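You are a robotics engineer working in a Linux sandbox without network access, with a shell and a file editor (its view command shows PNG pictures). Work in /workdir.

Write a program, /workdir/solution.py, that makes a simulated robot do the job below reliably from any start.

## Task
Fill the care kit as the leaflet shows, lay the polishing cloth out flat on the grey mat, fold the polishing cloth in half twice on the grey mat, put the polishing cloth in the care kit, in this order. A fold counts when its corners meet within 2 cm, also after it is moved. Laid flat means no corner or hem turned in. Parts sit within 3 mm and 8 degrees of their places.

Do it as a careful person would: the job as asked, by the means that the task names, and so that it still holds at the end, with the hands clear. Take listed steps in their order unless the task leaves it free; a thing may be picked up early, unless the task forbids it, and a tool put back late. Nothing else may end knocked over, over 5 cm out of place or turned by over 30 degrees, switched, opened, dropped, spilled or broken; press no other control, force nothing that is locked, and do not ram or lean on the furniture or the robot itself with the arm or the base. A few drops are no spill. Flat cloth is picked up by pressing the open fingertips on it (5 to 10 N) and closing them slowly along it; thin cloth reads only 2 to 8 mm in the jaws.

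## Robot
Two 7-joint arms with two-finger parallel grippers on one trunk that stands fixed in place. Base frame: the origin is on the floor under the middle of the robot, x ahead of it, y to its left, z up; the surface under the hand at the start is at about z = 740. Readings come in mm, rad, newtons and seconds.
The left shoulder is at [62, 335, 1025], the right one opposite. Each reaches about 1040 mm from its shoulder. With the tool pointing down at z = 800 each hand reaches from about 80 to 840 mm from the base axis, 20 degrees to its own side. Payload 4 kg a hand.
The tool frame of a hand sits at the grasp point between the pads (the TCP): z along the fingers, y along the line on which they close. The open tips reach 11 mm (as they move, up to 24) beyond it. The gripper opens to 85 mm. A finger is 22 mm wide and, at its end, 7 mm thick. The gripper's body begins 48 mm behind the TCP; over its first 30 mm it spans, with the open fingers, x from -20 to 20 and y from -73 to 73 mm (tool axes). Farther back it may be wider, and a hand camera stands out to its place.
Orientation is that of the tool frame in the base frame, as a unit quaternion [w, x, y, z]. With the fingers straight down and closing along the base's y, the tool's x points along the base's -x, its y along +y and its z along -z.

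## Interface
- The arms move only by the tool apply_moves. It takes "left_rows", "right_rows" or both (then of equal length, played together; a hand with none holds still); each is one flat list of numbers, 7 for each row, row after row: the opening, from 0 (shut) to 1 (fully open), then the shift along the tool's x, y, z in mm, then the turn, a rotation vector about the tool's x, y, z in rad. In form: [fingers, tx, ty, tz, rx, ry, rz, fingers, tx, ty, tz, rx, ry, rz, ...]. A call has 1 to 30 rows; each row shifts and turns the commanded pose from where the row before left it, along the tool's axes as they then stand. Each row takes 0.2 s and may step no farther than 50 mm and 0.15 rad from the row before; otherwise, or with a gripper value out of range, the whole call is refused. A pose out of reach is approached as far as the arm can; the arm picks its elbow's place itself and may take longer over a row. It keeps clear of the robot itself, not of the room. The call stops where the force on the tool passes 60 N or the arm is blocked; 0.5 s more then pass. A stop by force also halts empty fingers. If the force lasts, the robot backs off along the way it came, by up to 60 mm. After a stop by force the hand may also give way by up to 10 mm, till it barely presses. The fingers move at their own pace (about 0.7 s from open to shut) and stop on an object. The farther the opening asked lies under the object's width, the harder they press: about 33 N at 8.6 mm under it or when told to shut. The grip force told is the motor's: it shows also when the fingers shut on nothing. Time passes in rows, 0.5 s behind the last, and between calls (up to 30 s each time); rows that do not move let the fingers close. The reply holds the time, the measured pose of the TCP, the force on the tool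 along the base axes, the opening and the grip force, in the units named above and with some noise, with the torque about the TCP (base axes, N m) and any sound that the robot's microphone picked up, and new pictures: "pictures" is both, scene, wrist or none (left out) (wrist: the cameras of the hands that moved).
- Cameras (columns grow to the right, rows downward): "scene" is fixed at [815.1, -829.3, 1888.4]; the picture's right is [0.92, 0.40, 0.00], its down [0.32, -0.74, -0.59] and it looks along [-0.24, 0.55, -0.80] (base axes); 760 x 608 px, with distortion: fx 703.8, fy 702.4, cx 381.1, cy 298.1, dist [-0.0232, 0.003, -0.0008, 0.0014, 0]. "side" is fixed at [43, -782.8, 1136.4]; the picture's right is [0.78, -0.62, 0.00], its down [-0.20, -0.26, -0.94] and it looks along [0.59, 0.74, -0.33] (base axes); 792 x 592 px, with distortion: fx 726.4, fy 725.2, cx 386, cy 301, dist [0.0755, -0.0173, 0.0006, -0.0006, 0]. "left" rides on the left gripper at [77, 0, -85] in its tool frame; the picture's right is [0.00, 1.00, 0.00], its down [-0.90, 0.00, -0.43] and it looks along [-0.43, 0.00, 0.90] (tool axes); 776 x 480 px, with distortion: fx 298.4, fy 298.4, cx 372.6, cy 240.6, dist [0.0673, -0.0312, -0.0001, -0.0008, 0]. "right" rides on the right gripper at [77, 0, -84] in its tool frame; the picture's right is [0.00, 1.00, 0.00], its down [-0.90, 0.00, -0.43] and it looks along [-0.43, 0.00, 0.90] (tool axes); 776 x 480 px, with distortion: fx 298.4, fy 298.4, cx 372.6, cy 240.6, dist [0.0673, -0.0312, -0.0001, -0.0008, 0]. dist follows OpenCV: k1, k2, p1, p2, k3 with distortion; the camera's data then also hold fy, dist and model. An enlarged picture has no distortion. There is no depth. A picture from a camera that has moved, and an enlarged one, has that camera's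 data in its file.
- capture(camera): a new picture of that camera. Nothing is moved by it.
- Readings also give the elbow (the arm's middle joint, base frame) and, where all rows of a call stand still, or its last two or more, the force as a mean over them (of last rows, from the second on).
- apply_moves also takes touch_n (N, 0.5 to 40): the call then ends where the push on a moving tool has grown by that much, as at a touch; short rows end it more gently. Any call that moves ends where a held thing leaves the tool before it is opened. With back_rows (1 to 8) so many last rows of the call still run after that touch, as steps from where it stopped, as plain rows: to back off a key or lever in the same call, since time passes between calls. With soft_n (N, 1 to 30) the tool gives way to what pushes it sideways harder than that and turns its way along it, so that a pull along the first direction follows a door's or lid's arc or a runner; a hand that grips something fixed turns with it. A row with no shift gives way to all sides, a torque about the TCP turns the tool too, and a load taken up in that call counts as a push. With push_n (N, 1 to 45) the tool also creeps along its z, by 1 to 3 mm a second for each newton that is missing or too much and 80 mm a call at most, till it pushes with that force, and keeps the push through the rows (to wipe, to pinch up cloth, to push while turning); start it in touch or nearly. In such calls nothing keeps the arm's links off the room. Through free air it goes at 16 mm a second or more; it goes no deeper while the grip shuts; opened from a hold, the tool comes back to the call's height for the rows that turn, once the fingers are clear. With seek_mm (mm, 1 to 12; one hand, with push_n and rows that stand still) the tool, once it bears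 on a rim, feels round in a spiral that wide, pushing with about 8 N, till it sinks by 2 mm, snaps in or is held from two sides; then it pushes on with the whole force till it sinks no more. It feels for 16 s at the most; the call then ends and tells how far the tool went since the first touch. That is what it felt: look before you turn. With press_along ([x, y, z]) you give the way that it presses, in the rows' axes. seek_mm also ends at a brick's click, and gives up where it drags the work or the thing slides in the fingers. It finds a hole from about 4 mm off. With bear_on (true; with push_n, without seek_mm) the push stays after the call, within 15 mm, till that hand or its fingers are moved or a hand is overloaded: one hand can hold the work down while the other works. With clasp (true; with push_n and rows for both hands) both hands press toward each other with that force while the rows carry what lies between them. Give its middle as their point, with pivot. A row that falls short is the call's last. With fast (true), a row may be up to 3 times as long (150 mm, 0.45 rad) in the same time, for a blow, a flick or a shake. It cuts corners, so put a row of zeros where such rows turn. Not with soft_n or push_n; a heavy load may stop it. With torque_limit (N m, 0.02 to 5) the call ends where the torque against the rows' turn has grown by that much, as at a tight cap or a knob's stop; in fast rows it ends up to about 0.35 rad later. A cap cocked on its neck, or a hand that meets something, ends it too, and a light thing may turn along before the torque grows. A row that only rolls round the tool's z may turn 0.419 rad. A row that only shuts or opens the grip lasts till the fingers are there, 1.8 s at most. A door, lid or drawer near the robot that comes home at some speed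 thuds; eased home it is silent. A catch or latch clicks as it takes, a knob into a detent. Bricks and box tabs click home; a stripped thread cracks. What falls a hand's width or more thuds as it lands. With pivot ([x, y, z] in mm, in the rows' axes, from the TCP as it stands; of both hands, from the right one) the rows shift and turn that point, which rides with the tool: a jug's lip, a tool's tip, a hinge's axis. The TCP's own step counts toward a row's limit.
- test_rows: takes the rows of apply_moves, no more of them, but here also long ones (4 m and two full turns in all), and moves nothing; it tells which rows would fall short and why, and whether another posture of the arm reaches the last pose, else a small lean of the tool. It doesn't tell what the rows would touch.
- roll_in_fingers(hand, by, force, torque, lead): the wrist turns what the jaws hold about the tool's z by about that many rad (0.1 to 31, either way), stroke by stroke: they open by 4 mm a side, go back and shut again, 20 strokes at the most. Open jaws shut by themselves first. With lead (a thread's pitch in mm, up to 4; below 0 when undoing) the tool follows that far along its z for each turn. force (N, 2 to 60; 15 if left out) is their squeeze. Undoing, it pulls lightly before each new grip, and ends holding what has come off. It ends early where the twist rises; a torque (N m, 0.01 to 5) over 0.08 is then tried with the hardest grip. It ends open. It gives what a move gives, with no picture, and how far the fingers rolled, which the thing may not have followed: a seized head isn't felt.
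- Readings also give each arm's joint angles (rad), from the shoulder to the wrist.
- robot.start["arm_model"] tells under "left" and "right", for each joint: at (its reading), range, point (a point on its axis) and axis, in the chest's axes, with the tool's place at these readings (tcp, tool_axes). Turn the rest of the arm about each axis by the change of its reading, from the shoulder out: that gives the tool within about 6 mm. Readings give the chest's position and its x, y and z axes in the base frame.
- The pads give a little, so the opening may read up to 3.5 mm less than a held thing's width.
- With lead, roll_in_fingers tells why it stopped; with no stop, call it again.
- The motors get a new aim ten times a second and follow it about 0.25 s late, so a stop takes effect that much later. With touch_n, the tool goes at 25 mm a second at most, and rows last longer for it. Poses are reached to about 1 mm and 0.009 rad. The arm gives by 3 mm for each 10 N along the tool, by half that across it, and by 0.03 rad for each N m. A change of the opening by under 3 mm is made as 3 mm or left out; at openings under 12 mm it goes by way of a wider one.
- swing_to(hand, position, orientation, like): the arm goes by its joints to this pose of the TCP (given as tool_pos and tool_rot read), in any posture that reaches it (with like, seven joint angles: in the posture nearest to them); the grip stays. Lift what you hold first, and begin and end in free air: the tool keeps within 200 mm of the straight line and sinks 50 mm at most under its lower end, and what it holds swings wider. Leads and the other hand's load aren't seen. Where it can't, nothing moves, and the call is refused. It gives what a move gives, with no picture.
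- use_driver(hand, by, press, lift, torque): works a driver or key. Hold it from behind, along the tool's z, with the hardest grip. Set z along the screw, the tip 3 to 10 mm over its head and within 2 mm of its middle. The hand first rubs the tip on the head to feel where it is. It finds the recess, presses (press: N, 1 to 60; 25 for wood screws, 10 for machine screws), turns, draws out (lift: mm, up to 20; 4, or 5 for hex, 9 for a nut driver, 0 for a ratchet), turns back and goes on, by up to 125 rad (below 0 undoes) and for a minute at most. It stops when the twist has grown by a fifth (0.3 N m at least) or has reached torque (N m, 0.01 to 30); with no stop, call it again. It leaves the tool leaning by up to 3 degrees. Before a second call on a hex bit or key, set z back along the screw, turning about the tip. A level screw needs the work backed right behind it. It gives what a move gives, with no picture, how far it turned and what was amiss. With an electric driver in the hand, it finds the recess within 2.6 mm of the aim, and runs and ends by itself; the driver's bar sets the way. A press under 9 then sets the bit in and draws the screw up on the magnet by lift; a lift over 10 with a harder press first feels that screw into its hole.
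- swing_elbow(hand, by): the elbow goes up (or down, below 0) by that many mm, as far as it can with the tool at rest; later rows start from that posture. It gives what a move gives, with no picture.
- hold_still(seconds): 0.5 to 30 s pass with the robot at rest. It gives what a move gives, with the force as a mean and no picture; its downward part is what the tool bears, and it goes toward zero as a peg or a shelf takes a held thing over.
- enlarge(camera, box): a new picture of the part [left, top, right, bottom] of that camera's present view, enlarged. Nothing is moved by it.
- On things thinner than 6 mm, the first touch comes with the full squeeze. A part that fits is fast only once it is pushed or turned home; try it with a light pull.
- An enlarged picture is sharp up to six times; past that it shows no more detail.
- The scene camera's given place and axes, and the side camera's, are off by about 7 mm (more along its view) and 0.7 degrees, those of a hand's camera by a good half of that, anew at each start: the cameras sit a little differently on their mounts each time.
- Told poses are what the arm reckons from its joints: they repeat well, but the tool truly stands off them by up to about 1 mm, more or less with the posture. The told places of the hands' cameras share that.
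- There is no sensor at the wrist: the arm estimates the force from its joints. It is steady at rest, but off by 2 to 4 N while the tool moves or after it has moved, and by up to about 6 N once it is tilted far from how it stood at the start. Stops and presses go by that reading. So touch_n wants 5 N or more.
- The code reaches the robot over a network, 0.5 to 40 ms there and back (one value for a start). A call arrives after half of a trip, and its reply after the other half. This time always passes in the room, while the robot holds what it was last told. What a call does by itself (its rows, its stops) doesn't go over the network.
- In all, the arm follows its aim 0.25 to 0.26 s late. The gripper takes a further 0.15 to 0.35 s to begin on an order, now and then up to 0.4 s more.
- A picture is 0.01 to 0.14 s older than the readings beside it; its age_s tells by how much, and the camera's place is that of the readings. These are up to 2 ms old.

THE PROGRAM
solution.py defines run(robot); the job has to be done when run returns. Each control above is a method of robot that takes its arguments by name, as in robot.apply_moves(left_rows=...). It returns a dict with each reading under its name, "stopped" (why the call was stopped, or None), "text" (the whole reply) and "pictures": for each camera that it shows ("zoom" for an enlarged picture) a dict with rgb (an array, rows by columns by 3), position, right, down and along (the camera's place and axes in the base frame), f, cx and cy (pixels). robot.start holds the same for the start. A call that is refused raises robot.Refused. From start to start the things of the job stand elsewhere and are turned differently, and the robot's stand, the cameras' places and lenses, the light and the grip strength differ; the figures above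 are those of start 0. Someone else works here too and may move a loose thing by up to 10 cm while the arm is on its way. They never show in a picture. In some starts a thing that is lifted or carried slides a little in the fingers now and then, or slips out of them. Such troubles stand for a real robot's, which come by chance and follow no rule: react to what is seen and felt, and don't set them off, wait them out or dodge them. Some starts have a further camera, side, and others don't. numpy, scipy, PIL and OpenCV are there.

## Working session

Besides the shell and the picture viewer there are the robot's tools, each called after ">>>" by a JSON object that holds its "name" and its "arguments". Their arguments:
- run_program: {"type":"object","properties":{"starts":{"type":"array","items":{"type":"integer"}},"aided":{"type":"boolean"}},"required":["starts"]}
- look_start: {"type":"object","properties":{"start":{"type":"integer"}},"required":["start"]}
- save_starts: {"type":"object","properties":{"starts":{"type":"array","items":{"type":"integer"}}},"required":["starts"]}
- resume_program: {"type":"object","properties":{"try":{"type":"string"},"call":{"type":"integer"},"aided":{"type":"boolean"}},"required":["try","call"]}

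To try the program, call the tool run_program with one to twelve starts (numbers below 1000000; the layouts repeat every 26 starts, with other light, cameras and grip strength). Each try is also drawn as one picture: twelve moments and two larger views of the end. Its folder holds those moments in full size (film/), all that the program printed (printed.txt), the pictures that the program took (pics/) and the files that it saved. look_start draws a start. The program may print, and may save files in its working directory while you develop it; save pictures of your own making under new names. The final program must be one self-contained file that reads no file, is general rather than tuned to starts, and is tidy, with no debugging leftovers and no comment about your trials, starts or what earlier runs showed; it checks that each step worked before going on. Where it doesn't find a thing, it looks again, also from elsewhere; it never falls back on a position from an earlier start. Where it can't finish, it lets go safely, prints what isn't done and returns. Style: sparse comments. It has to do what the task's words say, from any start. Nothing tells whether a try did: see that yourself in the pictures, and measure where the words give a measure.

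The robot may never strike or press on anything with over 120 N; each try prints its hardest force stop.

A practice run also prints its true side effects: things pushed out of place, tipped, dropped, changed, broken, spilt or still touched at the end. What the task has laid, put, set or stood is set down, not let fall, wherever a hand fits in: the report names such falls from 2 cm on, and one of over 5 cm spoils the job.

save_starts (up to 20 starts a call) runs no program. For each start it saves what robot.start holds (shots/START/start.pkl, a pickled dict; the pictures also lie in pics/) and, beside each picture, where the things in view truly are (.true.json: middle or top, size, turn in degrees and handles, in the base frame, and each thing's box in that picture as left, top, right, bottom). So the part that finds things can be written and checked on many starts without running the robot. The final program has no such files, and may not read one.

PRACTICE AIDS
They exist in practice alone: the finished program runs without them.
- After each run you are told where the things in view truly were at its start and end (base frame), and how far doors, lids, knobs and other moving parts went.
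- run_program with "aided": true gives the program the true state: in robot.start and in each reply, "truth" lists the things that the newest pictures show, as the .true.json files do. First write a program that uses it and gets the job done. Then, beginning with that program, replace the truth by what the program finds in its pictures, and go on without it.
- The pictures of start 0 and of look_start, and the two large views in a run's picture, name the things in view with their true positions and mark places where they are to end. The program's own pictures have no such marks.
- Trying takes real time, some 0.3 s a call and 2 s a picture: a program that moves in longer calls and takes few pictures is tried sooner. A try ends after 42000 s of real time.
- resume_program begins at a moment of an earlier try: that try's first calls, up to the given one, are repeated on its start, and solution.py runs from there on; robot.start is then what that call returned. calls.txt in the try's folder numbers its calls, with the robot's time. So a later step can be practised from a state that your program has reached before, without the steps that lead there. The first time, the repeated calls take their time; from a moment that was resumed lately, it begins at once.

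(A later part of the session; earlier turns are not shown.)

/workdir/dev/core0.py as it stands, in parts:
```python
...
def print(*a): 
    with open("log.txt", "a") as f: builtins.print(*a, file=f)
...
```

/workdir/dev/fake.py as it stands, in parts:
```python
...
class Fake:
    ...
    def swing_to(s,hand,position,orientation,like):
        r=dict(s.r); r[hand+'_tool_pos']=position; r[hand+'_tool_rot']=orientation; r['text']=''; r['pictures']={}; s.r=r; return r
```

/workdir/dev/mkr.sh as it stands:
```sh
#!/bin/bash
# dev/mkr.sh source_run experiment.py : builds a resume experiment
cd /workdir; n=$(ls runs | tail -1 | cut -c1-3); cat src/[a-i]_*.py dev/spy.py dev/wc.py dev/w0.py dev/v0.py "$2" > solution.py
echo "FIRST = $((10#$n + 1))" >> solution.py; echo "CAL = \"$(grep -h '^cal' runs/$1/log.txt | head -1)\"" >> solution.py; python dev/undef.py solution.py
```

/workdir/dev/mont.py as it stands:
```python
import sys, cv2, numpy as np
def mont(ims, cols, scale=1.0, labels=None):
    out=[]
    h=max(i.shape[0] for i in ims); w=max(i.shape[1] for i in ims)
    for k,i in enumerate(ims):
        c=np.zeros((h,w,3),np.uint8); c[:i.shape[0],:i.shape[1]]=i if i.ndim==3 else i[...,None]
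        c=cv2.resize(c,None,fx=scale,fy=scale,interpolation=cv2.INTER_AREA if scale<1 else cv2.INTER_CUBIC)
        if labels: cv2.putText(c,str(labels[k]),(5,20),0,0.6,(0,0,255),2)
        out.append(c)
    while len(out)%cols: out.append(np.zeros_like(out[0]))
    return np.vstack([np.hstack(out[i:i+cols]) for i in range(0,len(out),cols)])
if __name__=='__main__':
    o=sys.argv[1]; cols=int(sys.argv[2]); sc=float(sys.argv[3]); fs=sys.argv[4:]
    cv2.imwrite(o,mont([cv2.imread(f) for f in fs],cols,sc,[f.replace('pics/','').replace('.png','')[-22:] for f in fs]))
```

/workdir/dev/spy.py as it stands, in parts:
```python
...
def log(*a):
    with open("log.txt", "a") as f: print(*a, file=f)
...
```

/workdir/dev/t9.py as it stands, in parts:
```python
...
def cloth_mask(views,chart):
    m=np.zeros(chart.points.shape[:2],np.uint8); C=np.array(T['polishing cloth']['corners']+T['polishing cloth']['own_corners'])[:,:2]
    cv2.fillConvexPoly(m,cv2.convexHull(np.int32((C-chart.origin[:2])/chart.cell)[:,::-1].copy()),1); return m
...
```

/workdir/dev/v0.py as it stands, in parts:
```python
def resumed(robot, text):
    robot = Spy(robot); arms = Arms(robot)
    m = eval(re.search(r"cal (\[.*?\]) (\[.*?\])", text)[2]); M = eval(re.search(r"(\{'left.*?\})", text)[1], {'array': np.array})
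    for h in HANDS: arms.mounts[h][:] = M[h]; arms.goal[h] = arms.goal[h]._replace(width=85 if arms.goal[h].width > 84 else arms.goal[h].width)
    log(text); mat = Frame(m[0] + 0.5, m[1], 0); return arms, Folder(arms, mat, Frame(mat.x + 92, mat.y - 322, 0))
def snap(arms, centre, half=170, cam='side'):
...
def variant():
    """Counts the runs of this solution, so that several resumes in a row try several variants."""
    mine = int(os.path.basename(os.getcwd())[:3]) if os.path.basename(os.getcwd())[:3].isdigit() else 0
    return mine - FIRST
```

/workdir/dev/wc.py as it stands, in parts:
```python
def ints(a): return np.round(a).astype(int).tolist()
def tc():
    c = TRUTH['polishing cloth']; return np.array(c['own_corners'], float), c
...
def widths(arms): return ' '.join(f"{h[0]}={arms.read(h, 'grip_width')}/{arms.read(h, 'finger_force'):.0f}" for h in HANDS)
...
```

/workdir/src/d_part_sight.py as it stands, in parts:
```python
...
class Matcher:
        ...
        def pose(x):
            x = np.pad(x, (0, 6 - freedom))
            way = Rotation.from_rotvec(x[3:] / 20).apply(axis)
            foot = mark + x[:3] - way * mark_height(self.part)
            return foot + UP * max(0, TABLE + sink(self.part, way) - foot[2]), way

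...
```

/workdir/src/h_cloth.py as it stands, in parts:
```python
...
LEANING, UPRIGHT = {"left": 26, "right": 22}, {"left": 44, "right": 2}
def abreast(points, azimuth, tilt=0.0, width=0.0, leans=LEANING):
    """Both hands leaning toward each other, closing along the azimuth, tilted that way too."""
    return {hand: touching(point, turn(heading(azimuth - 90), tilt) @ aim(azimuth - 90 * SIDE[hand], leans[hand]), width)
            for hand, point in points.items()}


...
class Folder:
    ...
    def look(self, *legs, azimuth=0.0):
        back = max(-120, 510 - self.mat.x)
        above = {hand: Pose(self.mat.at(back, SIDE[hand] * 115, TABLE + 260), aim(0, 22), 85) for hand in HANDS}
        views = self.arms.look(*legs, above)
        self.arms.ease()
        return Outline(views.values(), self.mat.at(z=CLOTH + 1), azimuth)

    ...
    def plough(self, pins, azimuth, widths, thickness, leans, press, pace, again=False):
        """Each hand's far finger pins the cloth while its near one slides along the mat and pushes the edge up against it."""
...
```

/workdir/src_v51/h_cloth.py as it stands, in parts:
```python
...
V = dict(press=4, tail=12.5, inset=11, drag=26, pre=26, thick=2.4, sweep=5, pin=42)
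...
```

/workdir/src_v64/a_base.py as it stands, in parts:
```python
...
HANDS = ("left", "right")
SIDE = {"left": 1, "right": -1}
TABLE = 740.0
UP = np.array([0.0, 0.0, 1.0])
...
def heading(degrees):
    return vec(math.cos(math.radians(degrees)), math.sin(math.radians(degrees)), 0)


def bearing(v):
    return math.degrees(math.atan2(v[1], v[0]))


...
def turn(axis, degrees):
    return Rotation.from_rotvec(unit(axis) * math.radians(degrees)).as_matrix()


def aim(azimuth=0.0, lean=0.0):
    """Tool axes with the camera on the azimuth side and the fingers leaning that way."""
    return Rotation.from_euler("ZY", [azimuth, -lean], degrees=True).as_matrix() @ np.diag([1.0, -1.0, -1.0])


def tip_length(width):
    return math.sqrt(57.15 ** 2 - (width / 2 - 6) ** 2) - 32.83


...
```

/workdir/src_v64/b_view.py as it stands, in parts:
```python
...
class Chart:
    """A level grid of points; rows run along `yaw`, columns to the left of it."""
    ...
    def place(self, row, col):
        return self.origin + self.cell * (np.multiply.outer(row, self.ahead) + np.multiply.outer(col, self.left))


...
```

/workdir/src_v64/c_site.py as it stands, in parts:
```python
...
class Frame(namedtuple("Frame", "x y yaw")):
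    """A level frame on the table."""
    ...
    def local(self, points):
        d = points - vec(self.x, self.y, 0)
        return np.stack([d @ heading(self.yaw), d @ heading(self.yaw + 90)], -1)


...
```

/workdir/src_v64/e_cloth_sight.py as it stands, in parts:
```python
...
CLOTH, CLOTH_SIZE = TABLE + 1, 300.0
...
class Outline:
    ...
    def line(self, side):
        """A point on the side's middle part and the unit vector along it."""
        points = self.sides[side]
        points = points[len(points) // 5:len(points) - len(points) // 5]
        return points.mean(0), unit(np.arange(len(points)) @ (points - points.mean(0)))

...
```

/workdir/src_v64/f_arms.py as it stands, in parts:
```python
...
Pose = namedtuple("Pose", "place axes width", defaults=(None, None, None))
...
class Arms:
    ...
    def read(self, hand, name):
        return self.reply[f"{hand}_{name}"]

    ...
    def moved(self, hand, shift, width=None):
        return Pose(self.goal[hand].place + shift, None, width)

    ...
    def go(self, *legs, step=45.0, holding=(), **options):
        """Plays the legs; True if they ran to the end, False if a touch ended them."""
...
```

```bash
cd /workdir; cp -r src src_v71; ls runs/072_start51[6-9]/pics/000_side.png runs/072_start5{08,09,10,11,12,13,14,15}/pics/000_side.png 2>/dev/null; grep -h "see" runs/072_start51[6-9]/log.txt | grep "open=0.5[01] top=7[45]"; grep -n "cal " runs/072_start51[6-9]/log.txt | cut -c1-70
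cat > dev/e9.py <<'E'
SIDEWAYS_JOINTS = [0.15, 0.9, 0.0, 2.0, 1.9, -0.9, 1.1]
def sideways(point, yaw, lean, roll, width=0.0):
    axes = aim(yaw + 90, lean) @ turn(UP, roll)
    lower = axes[:, 1] * np.sign(axes[2, 1]) * width / 2
    return {"right": Pose(point + lower - axes[:, 2] * tip_length(width), axes, width)}
def swing_like(arms, hand, pose, like):
    x, y, z, w = Rotation.from_matrix(pose.axes).as_quat().tolist()
    arms.reply = arms.robot.swing_to(hand=hand, position=pose.place.tolist(), orientation=[w, x, y, z], like=like)
    arms.goal[hand] = arms.goal[hand]._replace(place=pose.place, axes=pose.axes)
def run(robot):
    arms, f = resumed(robot, CAL); V = {**BASE, **VARIANTS[variant() % len(VARIANTS)]}; log(os.getcwd(), V); mat = f.mat
    strip = f.look(azimuth=20)
    point, along = strip.line(2); frame = Frame(*point[:2], bearing(along)); x, y = frame.local(strip.points).T
    close = y[x < x.min() + 40]; breadth = np.ptp(close)
    frame = Frame(*frame.at(x[y < close.min() + 60].min(), close.min())[:2], frame.yaw); x, y = frame.local(strip.points).T
    def tell(tag, centre=None, half=70):
        C = tc()[0]; p = arms.pose('right')
        if centre is not None: snap(arms, centre, half)
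        log(f'[{arms.robot.n}]', tag, widths(arms), [arms.read(h, 'contact_force') for h in HANDS], 'frame', ints(np.c_[frame.local(C), C[:, 2] - TABLE]), 'tool', ints((C[:2] - p.place) @ p.axes), arms.read('right', 'joint angles'))
    tell('start')
    pin = frame.at(V['deep'], V['lane'])
    def arch(z, w):
        return abreast({"left": pin - heading(frame.yaw) * w / 2 + UP * z}, frame.yaw, math.degrees(math.asin(2.4 / (w + 6))), w, UPRIGHT)
    def under(y, z, w): return sideways(frame.at(V['crest'], y, TABLE + z), frame.yaw, 45, -90, w)
    arms.go(arch(110, 85))
    swing_like(arms, 'right', under(-50, 130, 44)['right'], SIDEWAYS_JOINTS)
    arms.go({**arch(45, 85), **under(-40, 60, 44)}, {**arch(14, 85), **under(-30, 25, 44)}, {**arch(5, 85), **under(-25, 12, 44)}, {**arch(0, 85), **under(-22, 7.5, 44)}, arch(-3, 85), arch(-3, 85),
            *(arch(-3, w) for w in np.linspace(85, V['span'], 8)[1:]), arch(-3, V['span']), pictures='wrist')
    C = frame.at(45, 10, TABLE + 15); tell('arch', C)
    arms.go({**under(V['in'], 7.5, 44), 'step': 8}, pictures='wrist'); tell('under', C)
    arms.go(arch(-1, V['span'] + 12), arch(-1, 85), arch(0, 85), {**arch(40, 85), 'step': 14}, {'right': Pose()}, pictures='wrist'); tell('released', C)
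    arms.go(*(under(V['in'], 9, w) | {'right': under(V['in'], 9, min(44, w + 6))['right']._replace(width=w)} for w in (38, 32, 26, 20, 14)), under(V['in'], 9, 12)| {'right': under(V['in'], 9, 12)['right']._replace(width=0)}, under(V['in'], 10, 0), under(V['in'], 10, 0), pictures='wrist'); tell('shut', C)
    lane = breadth - 17
    arms.go({'left': arms.moved('left', UP * 40)})
    f.plough({'left': frame.at(x[abs(y - lane) < 8].min() + 34, lane)}, frame.yaw, {'left': 46}, 2.4, UPRIGHT, 4, 4); tell('ploughed', frame.at(40, 70), 120)
    arms.go({hand: arms.moved(hand, UP * 50 + along * 15) for hand in HANDS}, step=15, holding=HANDS); tell('lifted', frame.at(40, 70, TABLE + 30), 120)
    end = Frame(min(675, mat.x + 60), mat.y - 75, 0)
    def at(x, z, share, roll, lean, width=0):
        return {**abreast({'left': end.at(x - 31 * share, lane, CLOTH + z)}, end.yaw, 0, 0, UPRIGHT),
                **sideways(end.at(x - V['tail'] * share, V['in'], CLOTH + z + 6), end.yaw, lean, roll, width)}
    views = arms.look(at(-255, 75, -0.4, -45, 62), at(-205, 100, -0.2, -20, 74), at(-150, 112, 0, 0, 78), step=20, holding=HANDS, free=False); tell('top', end.at(-100, 70, TABLE + 50), 150)
    chart = Chart(end.at(0, 75, CLOTH + 1), (110, 150), 1.0)
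    points = chart.points[cloth_mask(views.values(), chart) > 0]
    tips = [points[np.argmax(points @ heading(SIDE[hand] * 45))] for hand in HANDS]
    end = Frame(*tips[1][:2], bearing(tips[0] - tips[1]) - 90); x, y = end.local(points).T
    end = Frame(*end.at(x[y < 30].max() - 2, y[x > -30].min() + 4.5)[:2], end.yaw); frame = end; log(end)
    arms.go(at(-68, 60, 0.6, 50, 62), at(-15, 20, 1, 85, 47), {**at(0, 7, 1, 90, 45), 'step': 8}, step=20, holding=HANDS, pictures='wrist'); tell('down', end.at(-40, 40, TABLE + 15), 100)
    def opened(x, z, width): return abreast({'left': end.at(x + width / 2 - 31, lane, CLOTH + z)}, end.yaw, 0, width, UPRIGHT)
    arms.go(*(opened(-21 - w / 8, 7, w) for w in (0, 14, 28, 42, 56, 56, 56, 56)), {**opened(-28, 62, 56), "step": 20}, opened(-28, 62, 56))
    arms.go({**opened(-43, 62, 0), "rows": 3}, {**opened(-43, 62, 0), "rows": 3}, opened(-43, 20, 0), {**opened(-43, -0.5, 0), "step": 8})
    arms.go(*(opened(-43, -0.5, w) for w in (*range(0, 86, 5), 85, 85)), {**opened(-43, 25, 85), "step": 10}, opened(-43, 90, 85)); tell('ironed', end.at(-60, 70), 120)
    def out(y, z, w): return sideways(end.at(-V['tail'], y, CLOTH + z), end.yaw, 45, 90, w)
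    arms.go(*({'right': out(V['in'], 13, max(0, w - 8))['right']._replace(width=w)} for w in (8, 16, 24, 24)), out(V['in'], 13, 24), {**out(-25, 13, 24), 'step': 7}, out(-40, 60, 24), pictures='wrist'); tell('out', end.at(-60, 70), 120)
    arms.go(out(-40, 130, 85)); f.look()
BASE = dict(deep=76, lane=50, span=48, crest=52, tail=35, **{'in': 16})
VARIANTS = [{}]
E

```

```text
runs/072_start508/pics/000_side.png
runs/072_start509/pics/000_side.png
runs/072_start510/pics/000_side.png
runs/072_start511/pics/000_side.png
runs/072_start512/pics/000_side.png
runs/072_start513/pics/000_side.png
runs/072_start514/pics/000_side.png
runs/072_start515/pics/000_side.png
runs/072_start516/pics/000_side.png
runs/072_start517/pics/000_side.png
runs/072_start518/pics/000_side.png
runs/072_start519/pics/000_side.png
  [26] see A=0.484 L=[300, 145, 300, 145] tips=[91, 95, 95, 92] T [[520, -106], [519, -106], [803, -2], [799, -2]] open=0.51 top=751 max=302
  [29] see A=0.488 L=[302, 149, 301, 146] tips=[92, 82, 98, 91] T [[468, -117], [470, -115], [753, -12], [749, -12]] open=0.51 top=751 max=304
  [27] see A=0.491 L=[301, 148, 300, 146] tips=[87, 98, 94, 92] T [[472, -118], [469, -117], [753, -12], [751, -14]] open=0.51 top=751 max=303
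  [27] see A=0.491 L=[302, 146, 300, 148] tips=[92, 88, 98, 90] T [[522, -108], [520, -106], [800, -1], [799, 0]] open=0.51 top=752 max=299
runs/072_start516/log.txt:1:cal [666, -12, 0] [665.0, -10.0, 740.0] {'
runs/072_start517/log.txt:1:cal [616, -60, 0] [615.0, -60.0, 740.0] {'
runs/072_start518/log.txt:1:cal [615, -60, 0] [615.0, -60.0, 740.0] {'
runs/072_start519/log.txt:1:cal [665, 40, 0] [665.0, 40.0, 740.0] {'le
```

```bash
cd /workdir; sed -i "s/end.at(x - 31 \* share, lane, CLOTH + z)/end.at(x - 52 * share, lane, CLOTH + z)/" dev/e9.py; dev/mkr.sh 072_start516 dev/e9.py
```

```text
NO ATTRIBUTE CORNER_PINCH 1231
NO ATTRIBUTE CORNER_PINCH 1300
NO ATTRIBUTE CORNER_PINCH 1307
NO ATTRIBUTE CELL 381
NO ATTRIBUTE CELL 384
NO ATTRIBUTE HALF 385
NO ATTRIBUTE CORNER_TAIL 1234
NO ATTRIBUTE CORNER_PINCH 1307
NO ATTRIBUTE HALF 396
NO ATTRIBUTE CORNER_TAIL 1191
NO ATTRIBUTE CORNER_PINCH 1191
NO ATTRIBUTE HALF 386
```

>>> {"name": "resume_program", "arguments": {"try": "072_start516", "call": 26, "aided": true}}

```text
start 516: the program crashed; ended at 132 s after 18 calls; force stops 0; side effects: ck cloth is still touched; picture: runs/073_start516/film.png
truly, at the start (base frame, mm): link tube middle [545.0, 220.0, 769.0], turned -13.0 degrees; cleaner bottle middle [485.0, 217.0, 776.0], turned -133.0 degrees; polish tin middle [779.0, 361.0, 754.0], turned 42.0 degrees; black loupe middle [630.0, 278.0, 757.0], turned 17.0 degrees; polishing cloth middle [634.0, 23.0, 748.0], its own corners [[516.0, 57.0, 741.0], [458.0, -13.0, 748.0], [721.0, -75.0, 741.0], [754.0, 164.0, 741.0]], 44% lying open; grey mat top [665.0, -10.0, 740.0], turned -90.0 degrees; care kit top [607.0, -332.0, 745.0], turned -90.0 degrees; care kit middle [645.0, -332.0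, 753.0], turned -90.0 degrees
truly, at the end (base frame, mm): link tube middle [545.0, 220.0, 769.0], turned -13.0 degrees; cleaner bottle middle [485.0, 217.0, 776.0], turned -133.0 degrees; polish tin middle [779.0, 361.0, 754.0], turned 42.0 degrees; black loupe middle [630.0, 278.0, 757.0], turned 17.0 degrees; polishing cloth middle [641.0, 17.0, 748.0], its own corners [[514.0, -82.0, 741.0], [513.0, -78.0, 741.0], [802.0, -3.0, 744.0], [799.0, -2.0, 741.0]], 47% lying open; grey mat top [665.0, -10.0, 740.0], turned -90.0 degrees; care kit top [607.0, -332.0, 745.0], turned -90.0 degrees; care kit middle [645.0, -332.0, 753.0], turned -90.0 degrees; care kit leaflet middle [982.0, -93.0, 873.0], turned -100.0 degrees
Traceback (most recent call last):
  File "solution.py", line 1711, in run
    arms.go({hand: arms.moved(hand, UP * 50 + along * 15) for hand in HANDS}, step=15, holding=HANDS); tell('lifted', frame.at(40, 70, TABLE + 30), 120)
    ~~~~~~~^^^^^^^^^^^^^^^^^^^^^^^^^^^^^^^^^^^^^^^^^^^^^^^^^^^^^^^^^^^^^^^^^^^^^^^^^^^^^^^^^^^^^^^^^^
  File "solution.py", line 707, in go
    raise Slipped(f"the {hand} hand lost its hold")
<run_path>.Slipped: the right hand lost its hold
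```

```bash
cd /workdir; cat runs/073_start516/log.txt | cut -c1-330; ls runs/073_start516/pics | grep png | tr '\n' ' '; python dev/mont.py view/a.png 3 0.66 $(ls runs/073_start516/pics/*zoom*.png)
```

```text
cal [666, -12, 0] [665.0, -10.0, 740.0] {'left': array([-1.2,  0. , -2.5,  1.1, -1.4,  1.7]), 'right': array([-0.8, -2.7, -0.4,  1.8,  2. ,  0.1])}
/workdir/runs/073_start516 {'deep': 76, 'lane': 50, 'span': 48, 'crest': 52, 'tail': 35, 'in': 16}
  [1] see A=0.487 L=[300, 146, 301, 146] tips=[90, 95, 97, 91] T [[520, -106], [519, -106], [803, -2], [799, -2]] open=0.51 top=751 max=302
[1] start l=85.2/0 r=85.2/0 [[-0.9, -0.1, -0.3], [-1.1, -0.3, -0.9]] frame [[1, 1, 1], [0, 1, 3], [302, 10, 4], [298, 11, 1]] tool [[-120, -19, 231], [-121, -19, 228]] [0.473, 0.34, -0.044, 1.672, 0.278, 0.813, -0.67]
[6] arch l=47.3/2 r=44.0/0 [[-1.9, -1.7, 4.5], [-2.9, -0.1, 0.0]] frame [[5, 7, 1], [4, 9, 1], [301, 9, 4], [298, 11, 1]] tool [[47, -6, 47], [48, -4, 49]] [0.175, 1.087, 0.307, 1.318, 2.101, -1.347, 0.904]
    <7> stopped in row 5 (left hand): the held thing left the tool; the commanded pose is now the measured one
[9] under l=46.8/0 r=44.0/0 [[0.6, -1.0, 0.4], [-1.8, 0.3, 0.2]] frame [[4, 7, 1], [4, 9, 1], [301, 9, 4], [298, 11, 1]] tool [[49, -33, 21], [49, -32, 22]] [0.234, 1.068, 0.288, 1.361, 2.073, -1.295, 0.885]
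[11] released l=85.2/0 r=44.0/0 [[-0.9, 0.4, -2.1], [-1.9, 0.3, 0.2]] frame [[2, 1, 1], [1, 2, 1], [301, 9, 4], [298, 11, 1]] tool [[50, -37, 16], [51, -37, 17]] [0.234, 1.068, 0.288, 1.361, 2.073, -1.293, 0.885]
[13] shut l=85.2/0 r=0.0/24 [[-0.8, 0.4, -2.0], [-3.3, 1.4, 0.4]] frame [[2, 1, 1], [1, 2, 1], [301, 9, 4], [298, 11, 1]] tool [[50, -16, 20], [50, -16, 20]] [0.204, 1.096, 0.29, 1.342, 2.08, -1.304, 0.909]
   pinch 46 l=2.4/29 r=0.0/23
[17] ploughed l=2.4/29 r=0.0/23 [[-1.0, 0.7, -0.9], [-1.5, 0.5, -1.5]] frame [[1, 5, 1], [-1, 8, 2], [301, 9, 4], [298, 11, 1]] tool [[51, -14, 23], [53, -11, 24]] [0.204, 1.096, 0.29, 1.34, 2.082, -1.304, 0.909]
042_left.png 042_right.png 046_left.png 046_right.png 047_side.png 048_zoom.png 049_right.png 051_right.png 052_zoom.png 053_left.png 053_right.png 054_zoom.png 055_right.png 056_zoom.png 061_zoom.png 
```

View /workdir/view/a.png

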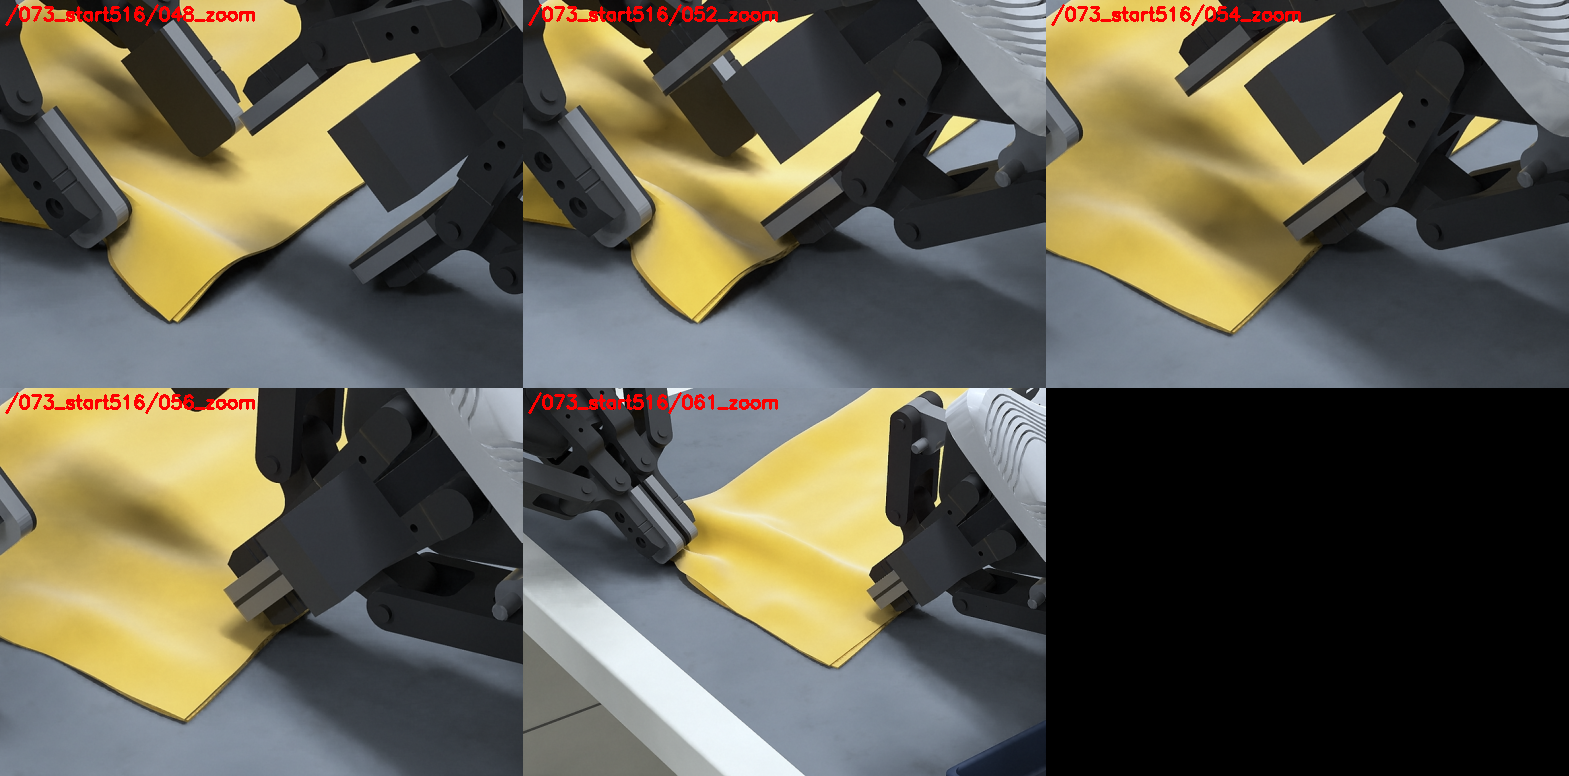

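```bash
cd /workdir; sed -i "s/^BASE = .*/BASE = dict(deep=76, lane=13, span=48, crest=51, tail=35, **{'in': 16})/; s/, 44)/, 38)/g; s/min(44, w + 6)/min(38, w + 6)/; s/for w in (38, 32, 26, 20, 14)/for w in (32, 26, 20, 14)/" dev/e9.py; grep -n "38" dev/e9.py | cut -c1-160; dev/mkr.sh 072_start516 dev/e9.py | grep -v "CELL\|HALF\|CORNER_"
```

```text
26:    swing_like(arms, 'right', under(-50, 130, 38)['right'], SIDEWAYS_JOINTS)
27:    arms.go({**arch(45, 85), **under(-40, 60, 38)}, {**arch(14, 85), **under(-30, 25, 38)}, {**arch(5, 85), **under(-25, 12, 38)}, {**arch(0, 85), **under(-2
30:    arms.go({**under(V['in'], 7.5, 38), 'step': 8}, pictures='wrist'); tell('under', C)
32:    arms.go(*(under(V['in'], 9, w) | {'right': under(V['in'], 9, min(38, w + 6))['right']._replace(width=w)} for w in (32, 26, 20, 14)), under(V['in'], 9, 12
```

>>> {"name": "resume_program", "arguments": {"try": "072_start516", "call": 26, "aided": true}}

```text
start 516: the program ran to its end; ended at 174 s after 32 calls; force stops 0; side effects: none; picture: runs/074_start516/film.png
truly, at the start (base frame, mm): link tube middle [545.0, 220.0, 769.0], turned -13.0 degrees; cleaner bottle middle [485.0, 217.0, 776.0], turned -133.0 degrees; polish tin middle [779.0, 361.0, 754.0], turned 42.0 degrees; black loupe middle [630.0, 278.0, 757.0], turned 17.0 degrees; polishing cloth middle [634.0, 23.0, 748.0], its own corners [[516.0, 57.0, 741.0], [458.0, -13.0, 748.0], [721.0, -75.0, 741.0], [754.0, 164.0, 741.0]], 44% lying open; grey mat top [665.0, -10.0, 740.0], turned -90.0 degrees; care kit top [607.0, -332.0, 745.0], turned -90.0 degrees; care kit middle [645.0, -332.0, 753.0], turned -90.0 degrees
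truly, at the end (base frame, mm): link tube middle [545.0, 220.0, 769.0], turned -13.0 degrees; cleaner bottle middle [485.0, 217.0, 776.0], turned -133.0 degrees; polish tin middle [779.0, 361.0, 754.0], turned 42.0 degrees; black loupe middle [630.0, 278.0, 757.0], turned 17.0 degrees; polishing cloth middle [632.0, -8.0, 747.0], its own corners [[588.0, 26.0, 752.0], [637.0, -95.0, 742.0], [657.0, -111.0, 743.0], [705.0, -56.0, 741.0]], 26% lying open; grey mat top [665.0, -10.0, 740.0], turned -90.0 degrees; care kit top [607.0, -332.0, 745.0], turned -90.0 degrees; care kit middle [645.0, -332.0, 753.0], turned -90.0 degrees
```

```bash
cd /workdir; cat > dev/lr.sh <<'E'
#!/bin/bash
cd /workdir; d=${1:-$(ls runs | tail -1)}; tail -n +2 runs/$d/log.txt | cut -c1-300; python dev/mont.py view/a.png ${2:-4} ${3:-0.55} $(ls runs/$d/pics/*zoom*.png)
E
chmod +x dev/lr.sh; dev/lr.sh
```

```text
/workdir/runs/074_start516 {'deep': 76, 'lane': 13, 'span': 48, 'crest': 51, 'tail': 35, 'in': 16}
  [1] see A=0.486 L=[300, 146, 301, 146] tips=[90, 95, 96, 90] T [[520, -106], [519, -106], [803, -2], [799, -2]] open=0.51 top=751 max=302
[1] start l=85.2/0 r=85.2/0 [[-1.8, 0.2, 1.1], [-0.4, 1.2, -0.7]] frame [[1, 1, 1], [0, 1, 3], [302, 10, 4], [298, 11, 1]] tool [[-120, -19, 231], [-120, -19, 229]] [0.473, 0.339, -0.044, 1.674, 0.278, 0.812, -0.67]
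[6] arch l=47.3/3 r=38.1/0 [[-4.1, 0.7, 5.8], [-1.6, -0.2, 0.5]] frame [[26, 0, 3], [24, 0, 4], [298, 5, 3], [298, 11, 1]] tool [[25, -7, 41], [27, -6, 41]] [0.168, 1.086, 0.302, 1.325, 2.101, -1.342, 0.918]
[8] under l=47.3/3 r=38.1/0 [[-4.1, 0.5, 5.6], [-2.0, 0.4, 0.9]] frame [[28, 0, 3], [27, 0, 4], [298, 5, 3], [298, 11, 1]] tool [[23, -34, 15], [24, -33, 14]] [0.225, 1.068, 0.283, 1.368, 2.075, -1.288, 0.901]
[10] released l=85.2/0 r=38.1/0 [[-0.6, 0.6, -1.5], [-2.2, 0.5, 1.0]] frame [[15, -1, 2], [18, -1, 5], [298, 5, 3], [298, 11, 1]] tool [[36, -34, 15], [33, -32, 12]] [0.225, 1.068, 0.283, 1.368, 2.075, -1.288, 0.902]
[12] shut l=85.2/0 r=1.5/28 [[-0.5, 0.7, -1.5], [-2.8, -0.6, 0.5]] frame [[8, -1, 2], [21, -3, 17], [298, 5, 3], [298, 11, 1]] tool [[43, -18, 18], [30, -9, 6]] [0.201, 1.094, 0.284, 1.346, 2.084, -1.302, 0.913]
   pinch 46 l=3.6/4 r=1.5/29
[16] ploughed l=3.6/4 r=1.5/29 [[-3.3, -1.4, 5.2], [-3.4, 1.1, -0.6]] frame [[-1, 9, 1], [22, 1, 32], [299, 6, 3], [298, 11, 1]] tool [[52, -12, 25], [29, 5, -2]] [0.201, 1.096, 0.284, 1.344, 2.084, -1.304, 0.911]
[18] lifted l=3.2/4 r=1.5/29 [[0.0, 0.0, -1.0], [-2.8, -0.2, -2.4]] frame [[0, 18, 1], [38, 3, 84], [299, 6, 3], [298, 11, 1]] tool [[66, -41, 67], [28, 7, -2]] [0.22, 1.033, 0.321, 1.286, 2.101, -1.384, 0.817]
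[20] top l=3.2/3 r=1.5/28 [[-1.2, -0.2, -0.6], [-5.0, 2.2, -0.1]] frame [[-8, 147, 1], [31, 17, 135], [135, -40, 2], [190, 1, 3]] tool [[-95, -60, 146], [14, 19, 9]] [-0.007, 1.08, 0.206, 1.747, 1.679, -1.578, -0.3]
Frame(x=np.float64(657.2920208135799), y=np.float64(-100.60878997135954), yaw=-14.381394591090597)
[22] down l=3.2/3 r=1.5/29 [[1.5, 1.4, -1.2], [-2.8, 0.6, -1.2]] frame [[-173, 82, 8], [-24, 6, 6], [4, -4, 2], [27, 63, 3]] tool [[-138, -43, 75], [11, 13, 22]] [0.264, 0.998, 0.351, 1.639, 1.635, -1.014, -2.29]
[26] ironed l=85.2/0 r=1.5/29 [[0.0, 0.5, -2.0], [-2.1, 0.3, -0.5]] frame [[-99, 105, 12], [-26, 3, 7], [2, -10, 3], [35, 55, 2]] tool [[-63, -62, 88], [9, 14, 20]] [0.264, 0.998, 0.351, 1.639, 1.635, -1.012, -2.29]
[28] out l=85.2/0 r=24.0/0 [[1.2, 1.5, -0.9], [-2.6, 0.1, -1.9]] frame [[-99, 105, 12], [-21, 0, 2], [2, -10, 3], [35, 55, 1]] tool [[-64, -57, 161], [13, 25, 94]] [0.211, 0.878, 0.408, 1.689, 1.747, -1.098, -2.332]
  [32] see A=0.242 L=[122, 146, 108, 175] tips=[111, 93, 100, 107, 101] T [[588, 26], [637, -95], [657, -111], [705, -56]] open=0.26 top=776 max=153
```

View /workdir/view/a.png

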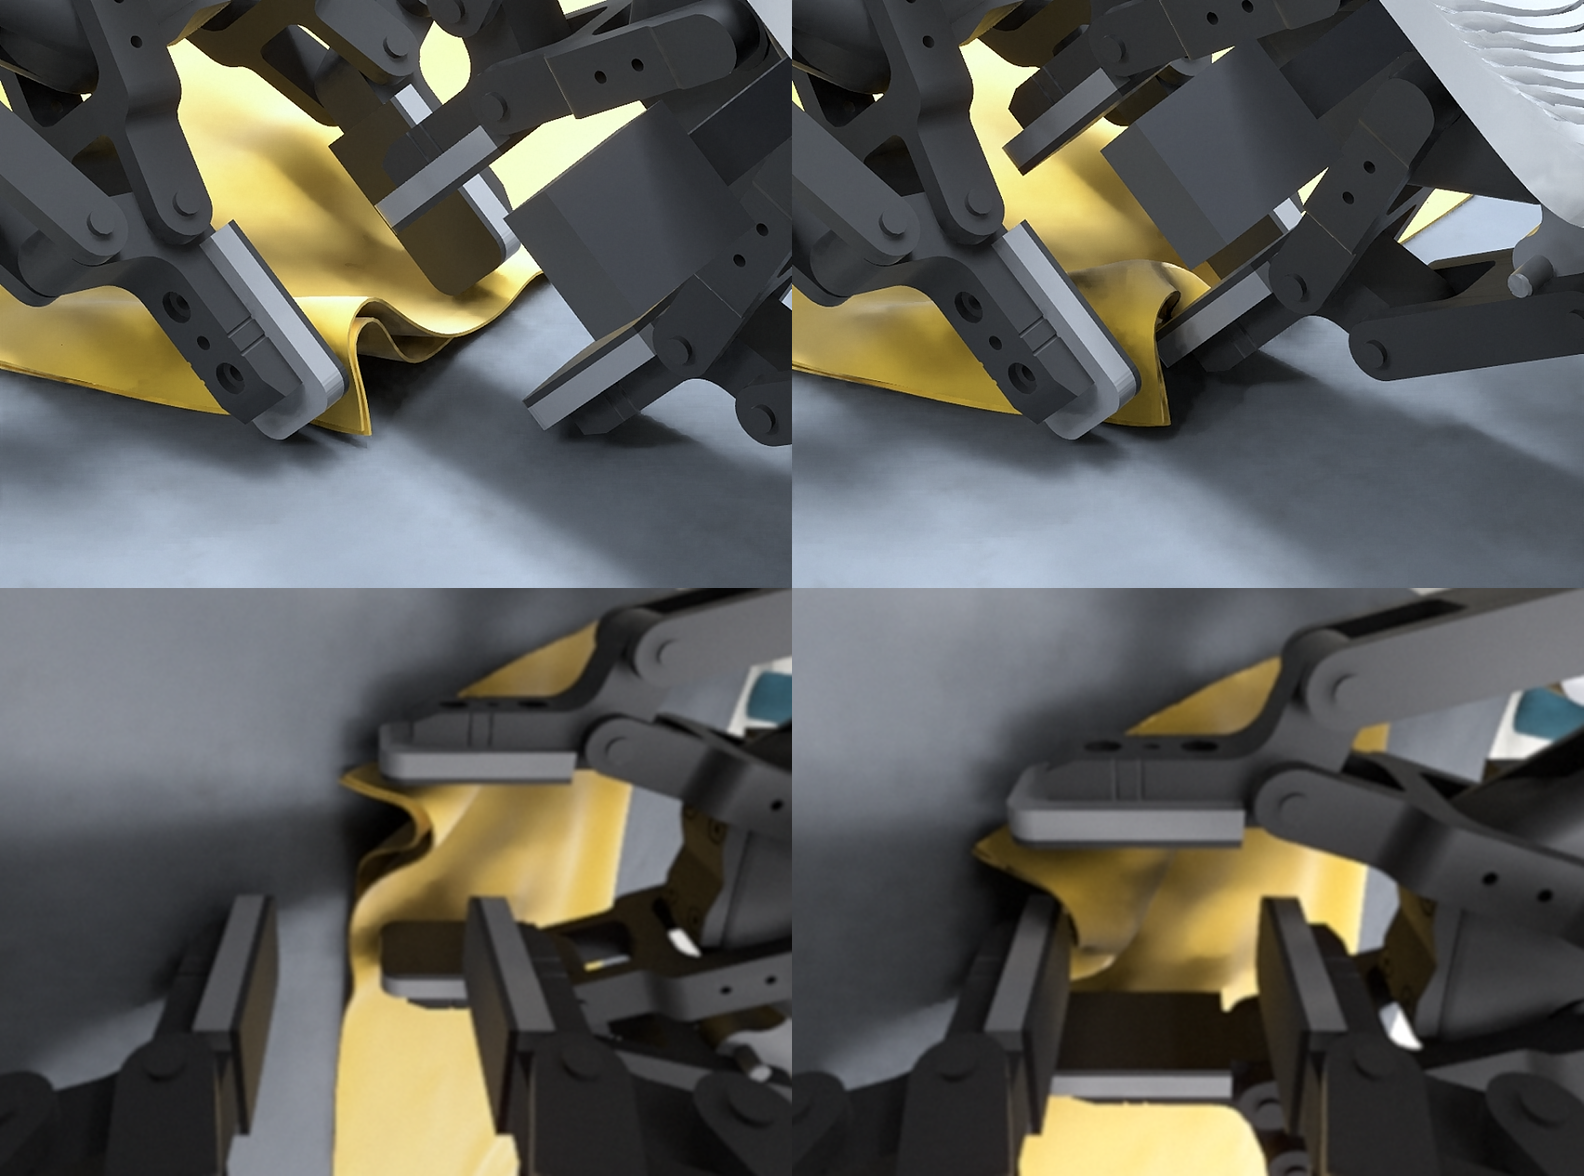

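```bash
cd /workdir; ls runs/074_start516/pics | grep png | tr '\n' ' '; cd runs/074_start516/pics; python - <<'E'
import cv2,glob,numpy as np
a=cv2.imread('049_zoom.png'); b=cv2.imread('051_zoom.png')
fs=sorted(glob.glob('*_right.png')); print(fs)
r=[cv2.imread(f) for f in fs[1:3]]
def c(i): return cv2.resize(i[140:420,200:570],(a.shape[1],a.shape[0]),interpolation=cv2.INTER_CUBIC)
cv2.imwrite('/workdir/view/a.png',np.vstack([np.hstack([a,b]),np.hstack([c(r[0]),c(r[1])])]))
E
```

```text
043_left.png 043_right.png 047_left.png 047_right.png 048_side.png 049_zoom.png 050_right.png 051_zoom.png 052_left.png 052_right.png 054_zoom.png 055_right.png 056_zoom.png 061_zoom.png 063_zoom.png 064_left.png 064_right.png 065_zoom.png 066_left.png 066_right.png 068_zoom.png 073_zoom.png 074_right.png 075_zoom.png 077_left.png 077_right.png ['043_right.png', '047_right.png', '050_right.png', '052_right.png', '055_right.png', '064_right.png', '066_right.png', '074_right.png', '077_right.png']
```

View /workdir/view/a.png

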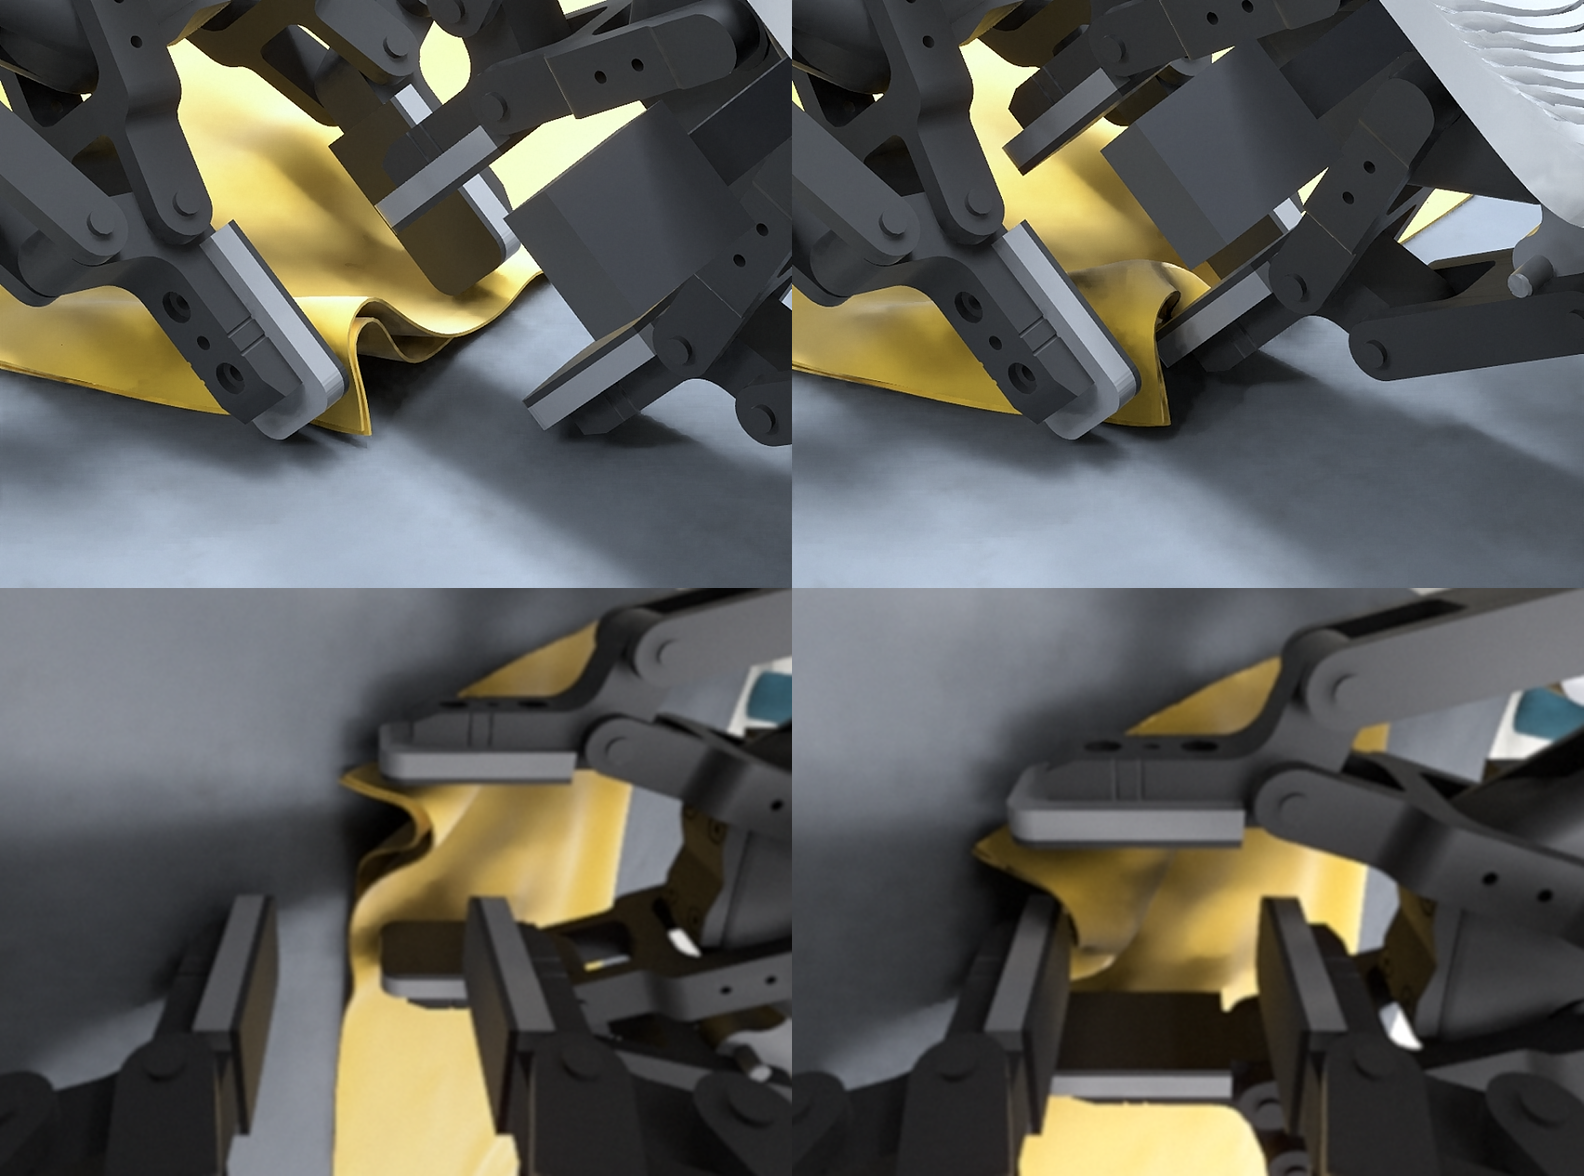

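```bash
cd /workdir; cat > dev/e10.py <<'E'
def scooping(point, yaw, tilt, roll, width=0.0, ahead=0.0):
    """The right hand tilted forward, the tip of its lower pad at the point."""
    axes = turn(heading(yaw - 90), tilt) @ aim(yaw + 90, 0) @ turn(UP, roll)
    return {"right": Pose(point + axes[:, 1] * (width + ahead) / 2 - axes[:, 2] * tip_length(width + ahead), axes, width)}
def run(robot):
    arms, f = resumed(robot, CAL); V = {**BASE, **VARIANTS[variant() % len(VARIANTS)]}; log(os.getcwd(), V); mat = f.mat
    strip = f.look(azimuth=20)
    point, along = strip.line(2); frame = Frame(*point[:2], bearing(along)); x, y = frame.local(strip.points).T
    close = y[x < x.min() + 40]; breadth = np.ptp(close)
    frame = Frame(*frame.at(x[y < close.min() + 60].min(), close.min())[:2], frame.yaw); x, y = frame.local(strip.points).T
    def tell(tag, centre=None, half=70):
        C = tc()[0]; p = arms.pose('right')
        if centre is not None: snap(arms, centre, half)
        log(f'[{arms.robot.n}]', tag, widths(arms), [arms.read(h, 'contact_force') for h in HANDS], 'frame', ints(np.c_[frame.local(C), C[:, 2] - TABLE]), 'tool', ints((C[:2] - p.place) @ p.axes), arms.read('right', 'joint angles'))
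    lane = breadth - 17
    def under(x, z, w, ahead=0): return scooping(frame.at(x, V['lane'], TABLE + z), frame.yaw, 45, V['roll'], w, ahead)
    arms.go({'right': under(-30, 130, V['w'])['right']._replace(place=under(-30, 130, V['w'])['right'].place - heading(frame.yaw + 90) * 80)})
    f.plough({'left': frame.at(x[abs(y - lane) < 8].min() + 34, lane)}, frame.yaw, {'left': 46}, 2.4, UPRIGHT, 4, 4)
    arms.go({'left': arms.moved('left', UP * V['lift'] + along * V['fore']), 'right': under(-30, 60, V['w'])['right']._replace(place=under(-30, 60, V['w'])['right'].place - heading(frame.yaw + 90) * 30)}, under(-20, V['z'], V['w']), step=20, holding=['left'], pictures='wrist')
    C = frame.at(20, 60, TABLE + 30); tell('tent', C, 85)
    arms.go({**under(V['in'], V['z'], V['w']), 'step': 12}, pictures='wrist'); tell('under', C, 85)
    arms.go(*(under(V['in'], V['z'] + 2, w, 6) for w in np.linspace(V['w'] - 8, 6, 6)), under(V['in'], V['z'] + 3, 0, 6), under(V['in'], V['z'] + 3, 0), under(V['in'], V['z'] + 3, 0), pictures='wrist'); tell('shut', C, 85)
    end = Frame(min(675, mat.x + 60), np.clip(-10, mat.y - 105, mat.y + 105) - 75, 0); own = V['own']
    def at(x, z, share, tilt, width=0):
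        return {**abreast({'left': end.at(x - 52 * share, lane, CLOTH + z)}, end.yaw, 0, 0, UPRIGHT),
                **abreast({'right': end.at(x - V['tail'] * share + width / 2, own, CLOTH + z)}, end.yaw, tilt, width, UPRIGHT)}
    views = arms.look(at(-255, 75, -0.4, 35), at(-205, 100, -0.2, 15), at(-150, 112, 0, 0), step=20, holding=HANDS, free=False); tell('top', end.at(-100, 70, TABLE + 50), 150)
    chart = Chart(end.at(0, 75, CLOTH + 1), (110, 150), 1.0)
    points = chart.points[cloth_mask(views.values(), chart) > 0]
    tips = [points[np.argmax(points @ heading(SIDE[hand] * 45))] for hand in HANDS]
    end = Frame(*tips[1][:2], bearing(tips[0] - tips[1]) - 90); x, y = end.local(points).T
    end = Frame(*end.at(x[y < 30].max() - 2, y[x > -30].min() + 4.5)[:2], end.yaw); frame = end; log(end)
    arms.go(at(-68, 60, 0.6, 0), at(-15, 20, 1, 0), {**at(0, 8, 1, 0), 'step': 8}, step=20, holding=HANDS, pictures='wrist'); tell('down', end.at(-40, 40, TABLE + 15), 100)
    def opened(x, z, width): return abreast({'left': end.at(x + width / 2 - 31, lane, CLOTH + z)}, end.yaw, 0, width, UPRIGHT)
    arms.go(*({**opened(-21 - w / 8, 7, w), 'right': at(0, 8, 1, 0, w)['right']} for w in (0, 14, 28, 42, 56, 56, 56, 56))); tell('open', end.at(-40, 40, TABLE + 15), 100)
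    arms.go({**opened(-28, 62, 56), 'right': at(0, 62, 1, 0, 56)['right'], "step": 20}, opened(-28, 62, 56)); tell('up', end.at(-40, 40, TABLE + 15), 100)
    arms.go({**opened(-43, 62, 0), "rows": 3}, {**opened(-43, 62, 0), "rows": 3}, opened(-43, 20, 0), {**opened(-43, -0.5, 0), "step": 8})
    arms.go(*(opened(-43, -0.5, w) for w in (*range(0, 86, 5), 85, 85)), {**opened(-43, 25, 85), "step": 10}, opened(-43, 90, 85)); tell('ironed', end.at(-60, 70), 120)
BASE = dict(lift=80, fore=6, lane=62, roll=25, z=9, w=55, own=38, tail=24, **{'in': 31})
VARIANTS = [{}]
E
python - <<'E'
exec(''.join(open(f'/workdir/src/{f}').read() for f in ('a_base.py',)))
np.set_printoptions(precision=2,suppress=True)
for roll in (0,25): print(turn(heading(-90), 45) @ aim(90, 0) @ turn(UP, roll))
E
```

```text
[[ 0.    0.71  0.71]
 [ 1.   -0.    0.  ]
 [ 0.    0.71 -0.71]]
[[ 0.3   0.64  0.71]
 [ 0.91 -0.42  0.  ]
 [ 0.3   0.64 -0.71]]
```

```bash
cd /workdir; dev/mkr.sh 072_start516 dev/e10.py | grep -v "CELL\|HALF\|CORNER_"
```

```text
(no output)
```

>>> {"name": "resume_program", "arguments": {"try": "072_start516", "call": 26, "aided": true}}

```text
start 516: the program ran to its end; ended at 139 s after 22 calls; force stops 0; side effects: none; picture: runs/075_start516/film.png
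truly, at the start (base frame, mm): link tube middle [545.0, 220.0, 769.0], turned -13.0 degrees; cleaner bottle middle [485.0, 217.0, 776.0], turned -133.0 degrees; polish tin middle [779.0, 361.0, 754.0], turned 42.0 degrees; black loupe middle [630.0, 278.0, 757.0], turned 17.0 degrees; polishing cloth middle [634.0, 23.0, 748.0], its own corners [[516.0, 57.0, 741.0], [458.0, -13.0, 748.0], [721.0, -75.0, 741.0], [754.0, 164.0, 741.0]], 44% lying open; grey mat top [665.0, -10.0, 740.0], turned -90.0 degrees; care kit top [607.0, -332.0, 745.0], turned -90.0 degrees; care kit middle [645.0, -332.0, 753.0], turned -90.0 degrees
truly, at the end (base frame, mm): link tube middle [545.0, 220.0, 769.0], turned -13.0 degrees; cleaner bottle middle [485.0, 217.0, 776.0], turned -133.0 degrees; polish tin middle [779.0, 361.0, 754.0], turned 42.0 degrees; black loupe middle [630.0, 278.0, 757.0], turned 17.0 degrees; polishing cloth middle [598.0, 16.0, 745.0], its own corners [[594.0, -27.0, 750.0], [602.0, -13.0, 745.0], [660.0, -55.0, 745.0], [658.0, -54.0, 741.0]], 23% lying open; grey mat top [665.0, -10.0, 740.0], turned -90.0 degrees; care kit top [607.0, -332.0, 745.0], turned -90.0 degrees; care kit leaflet middle [982.0, -93.0, 873.0], turned -100.0 degrees; care kit middle [645.0, -332.0, 753.0], turned -90.0 degrees
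```

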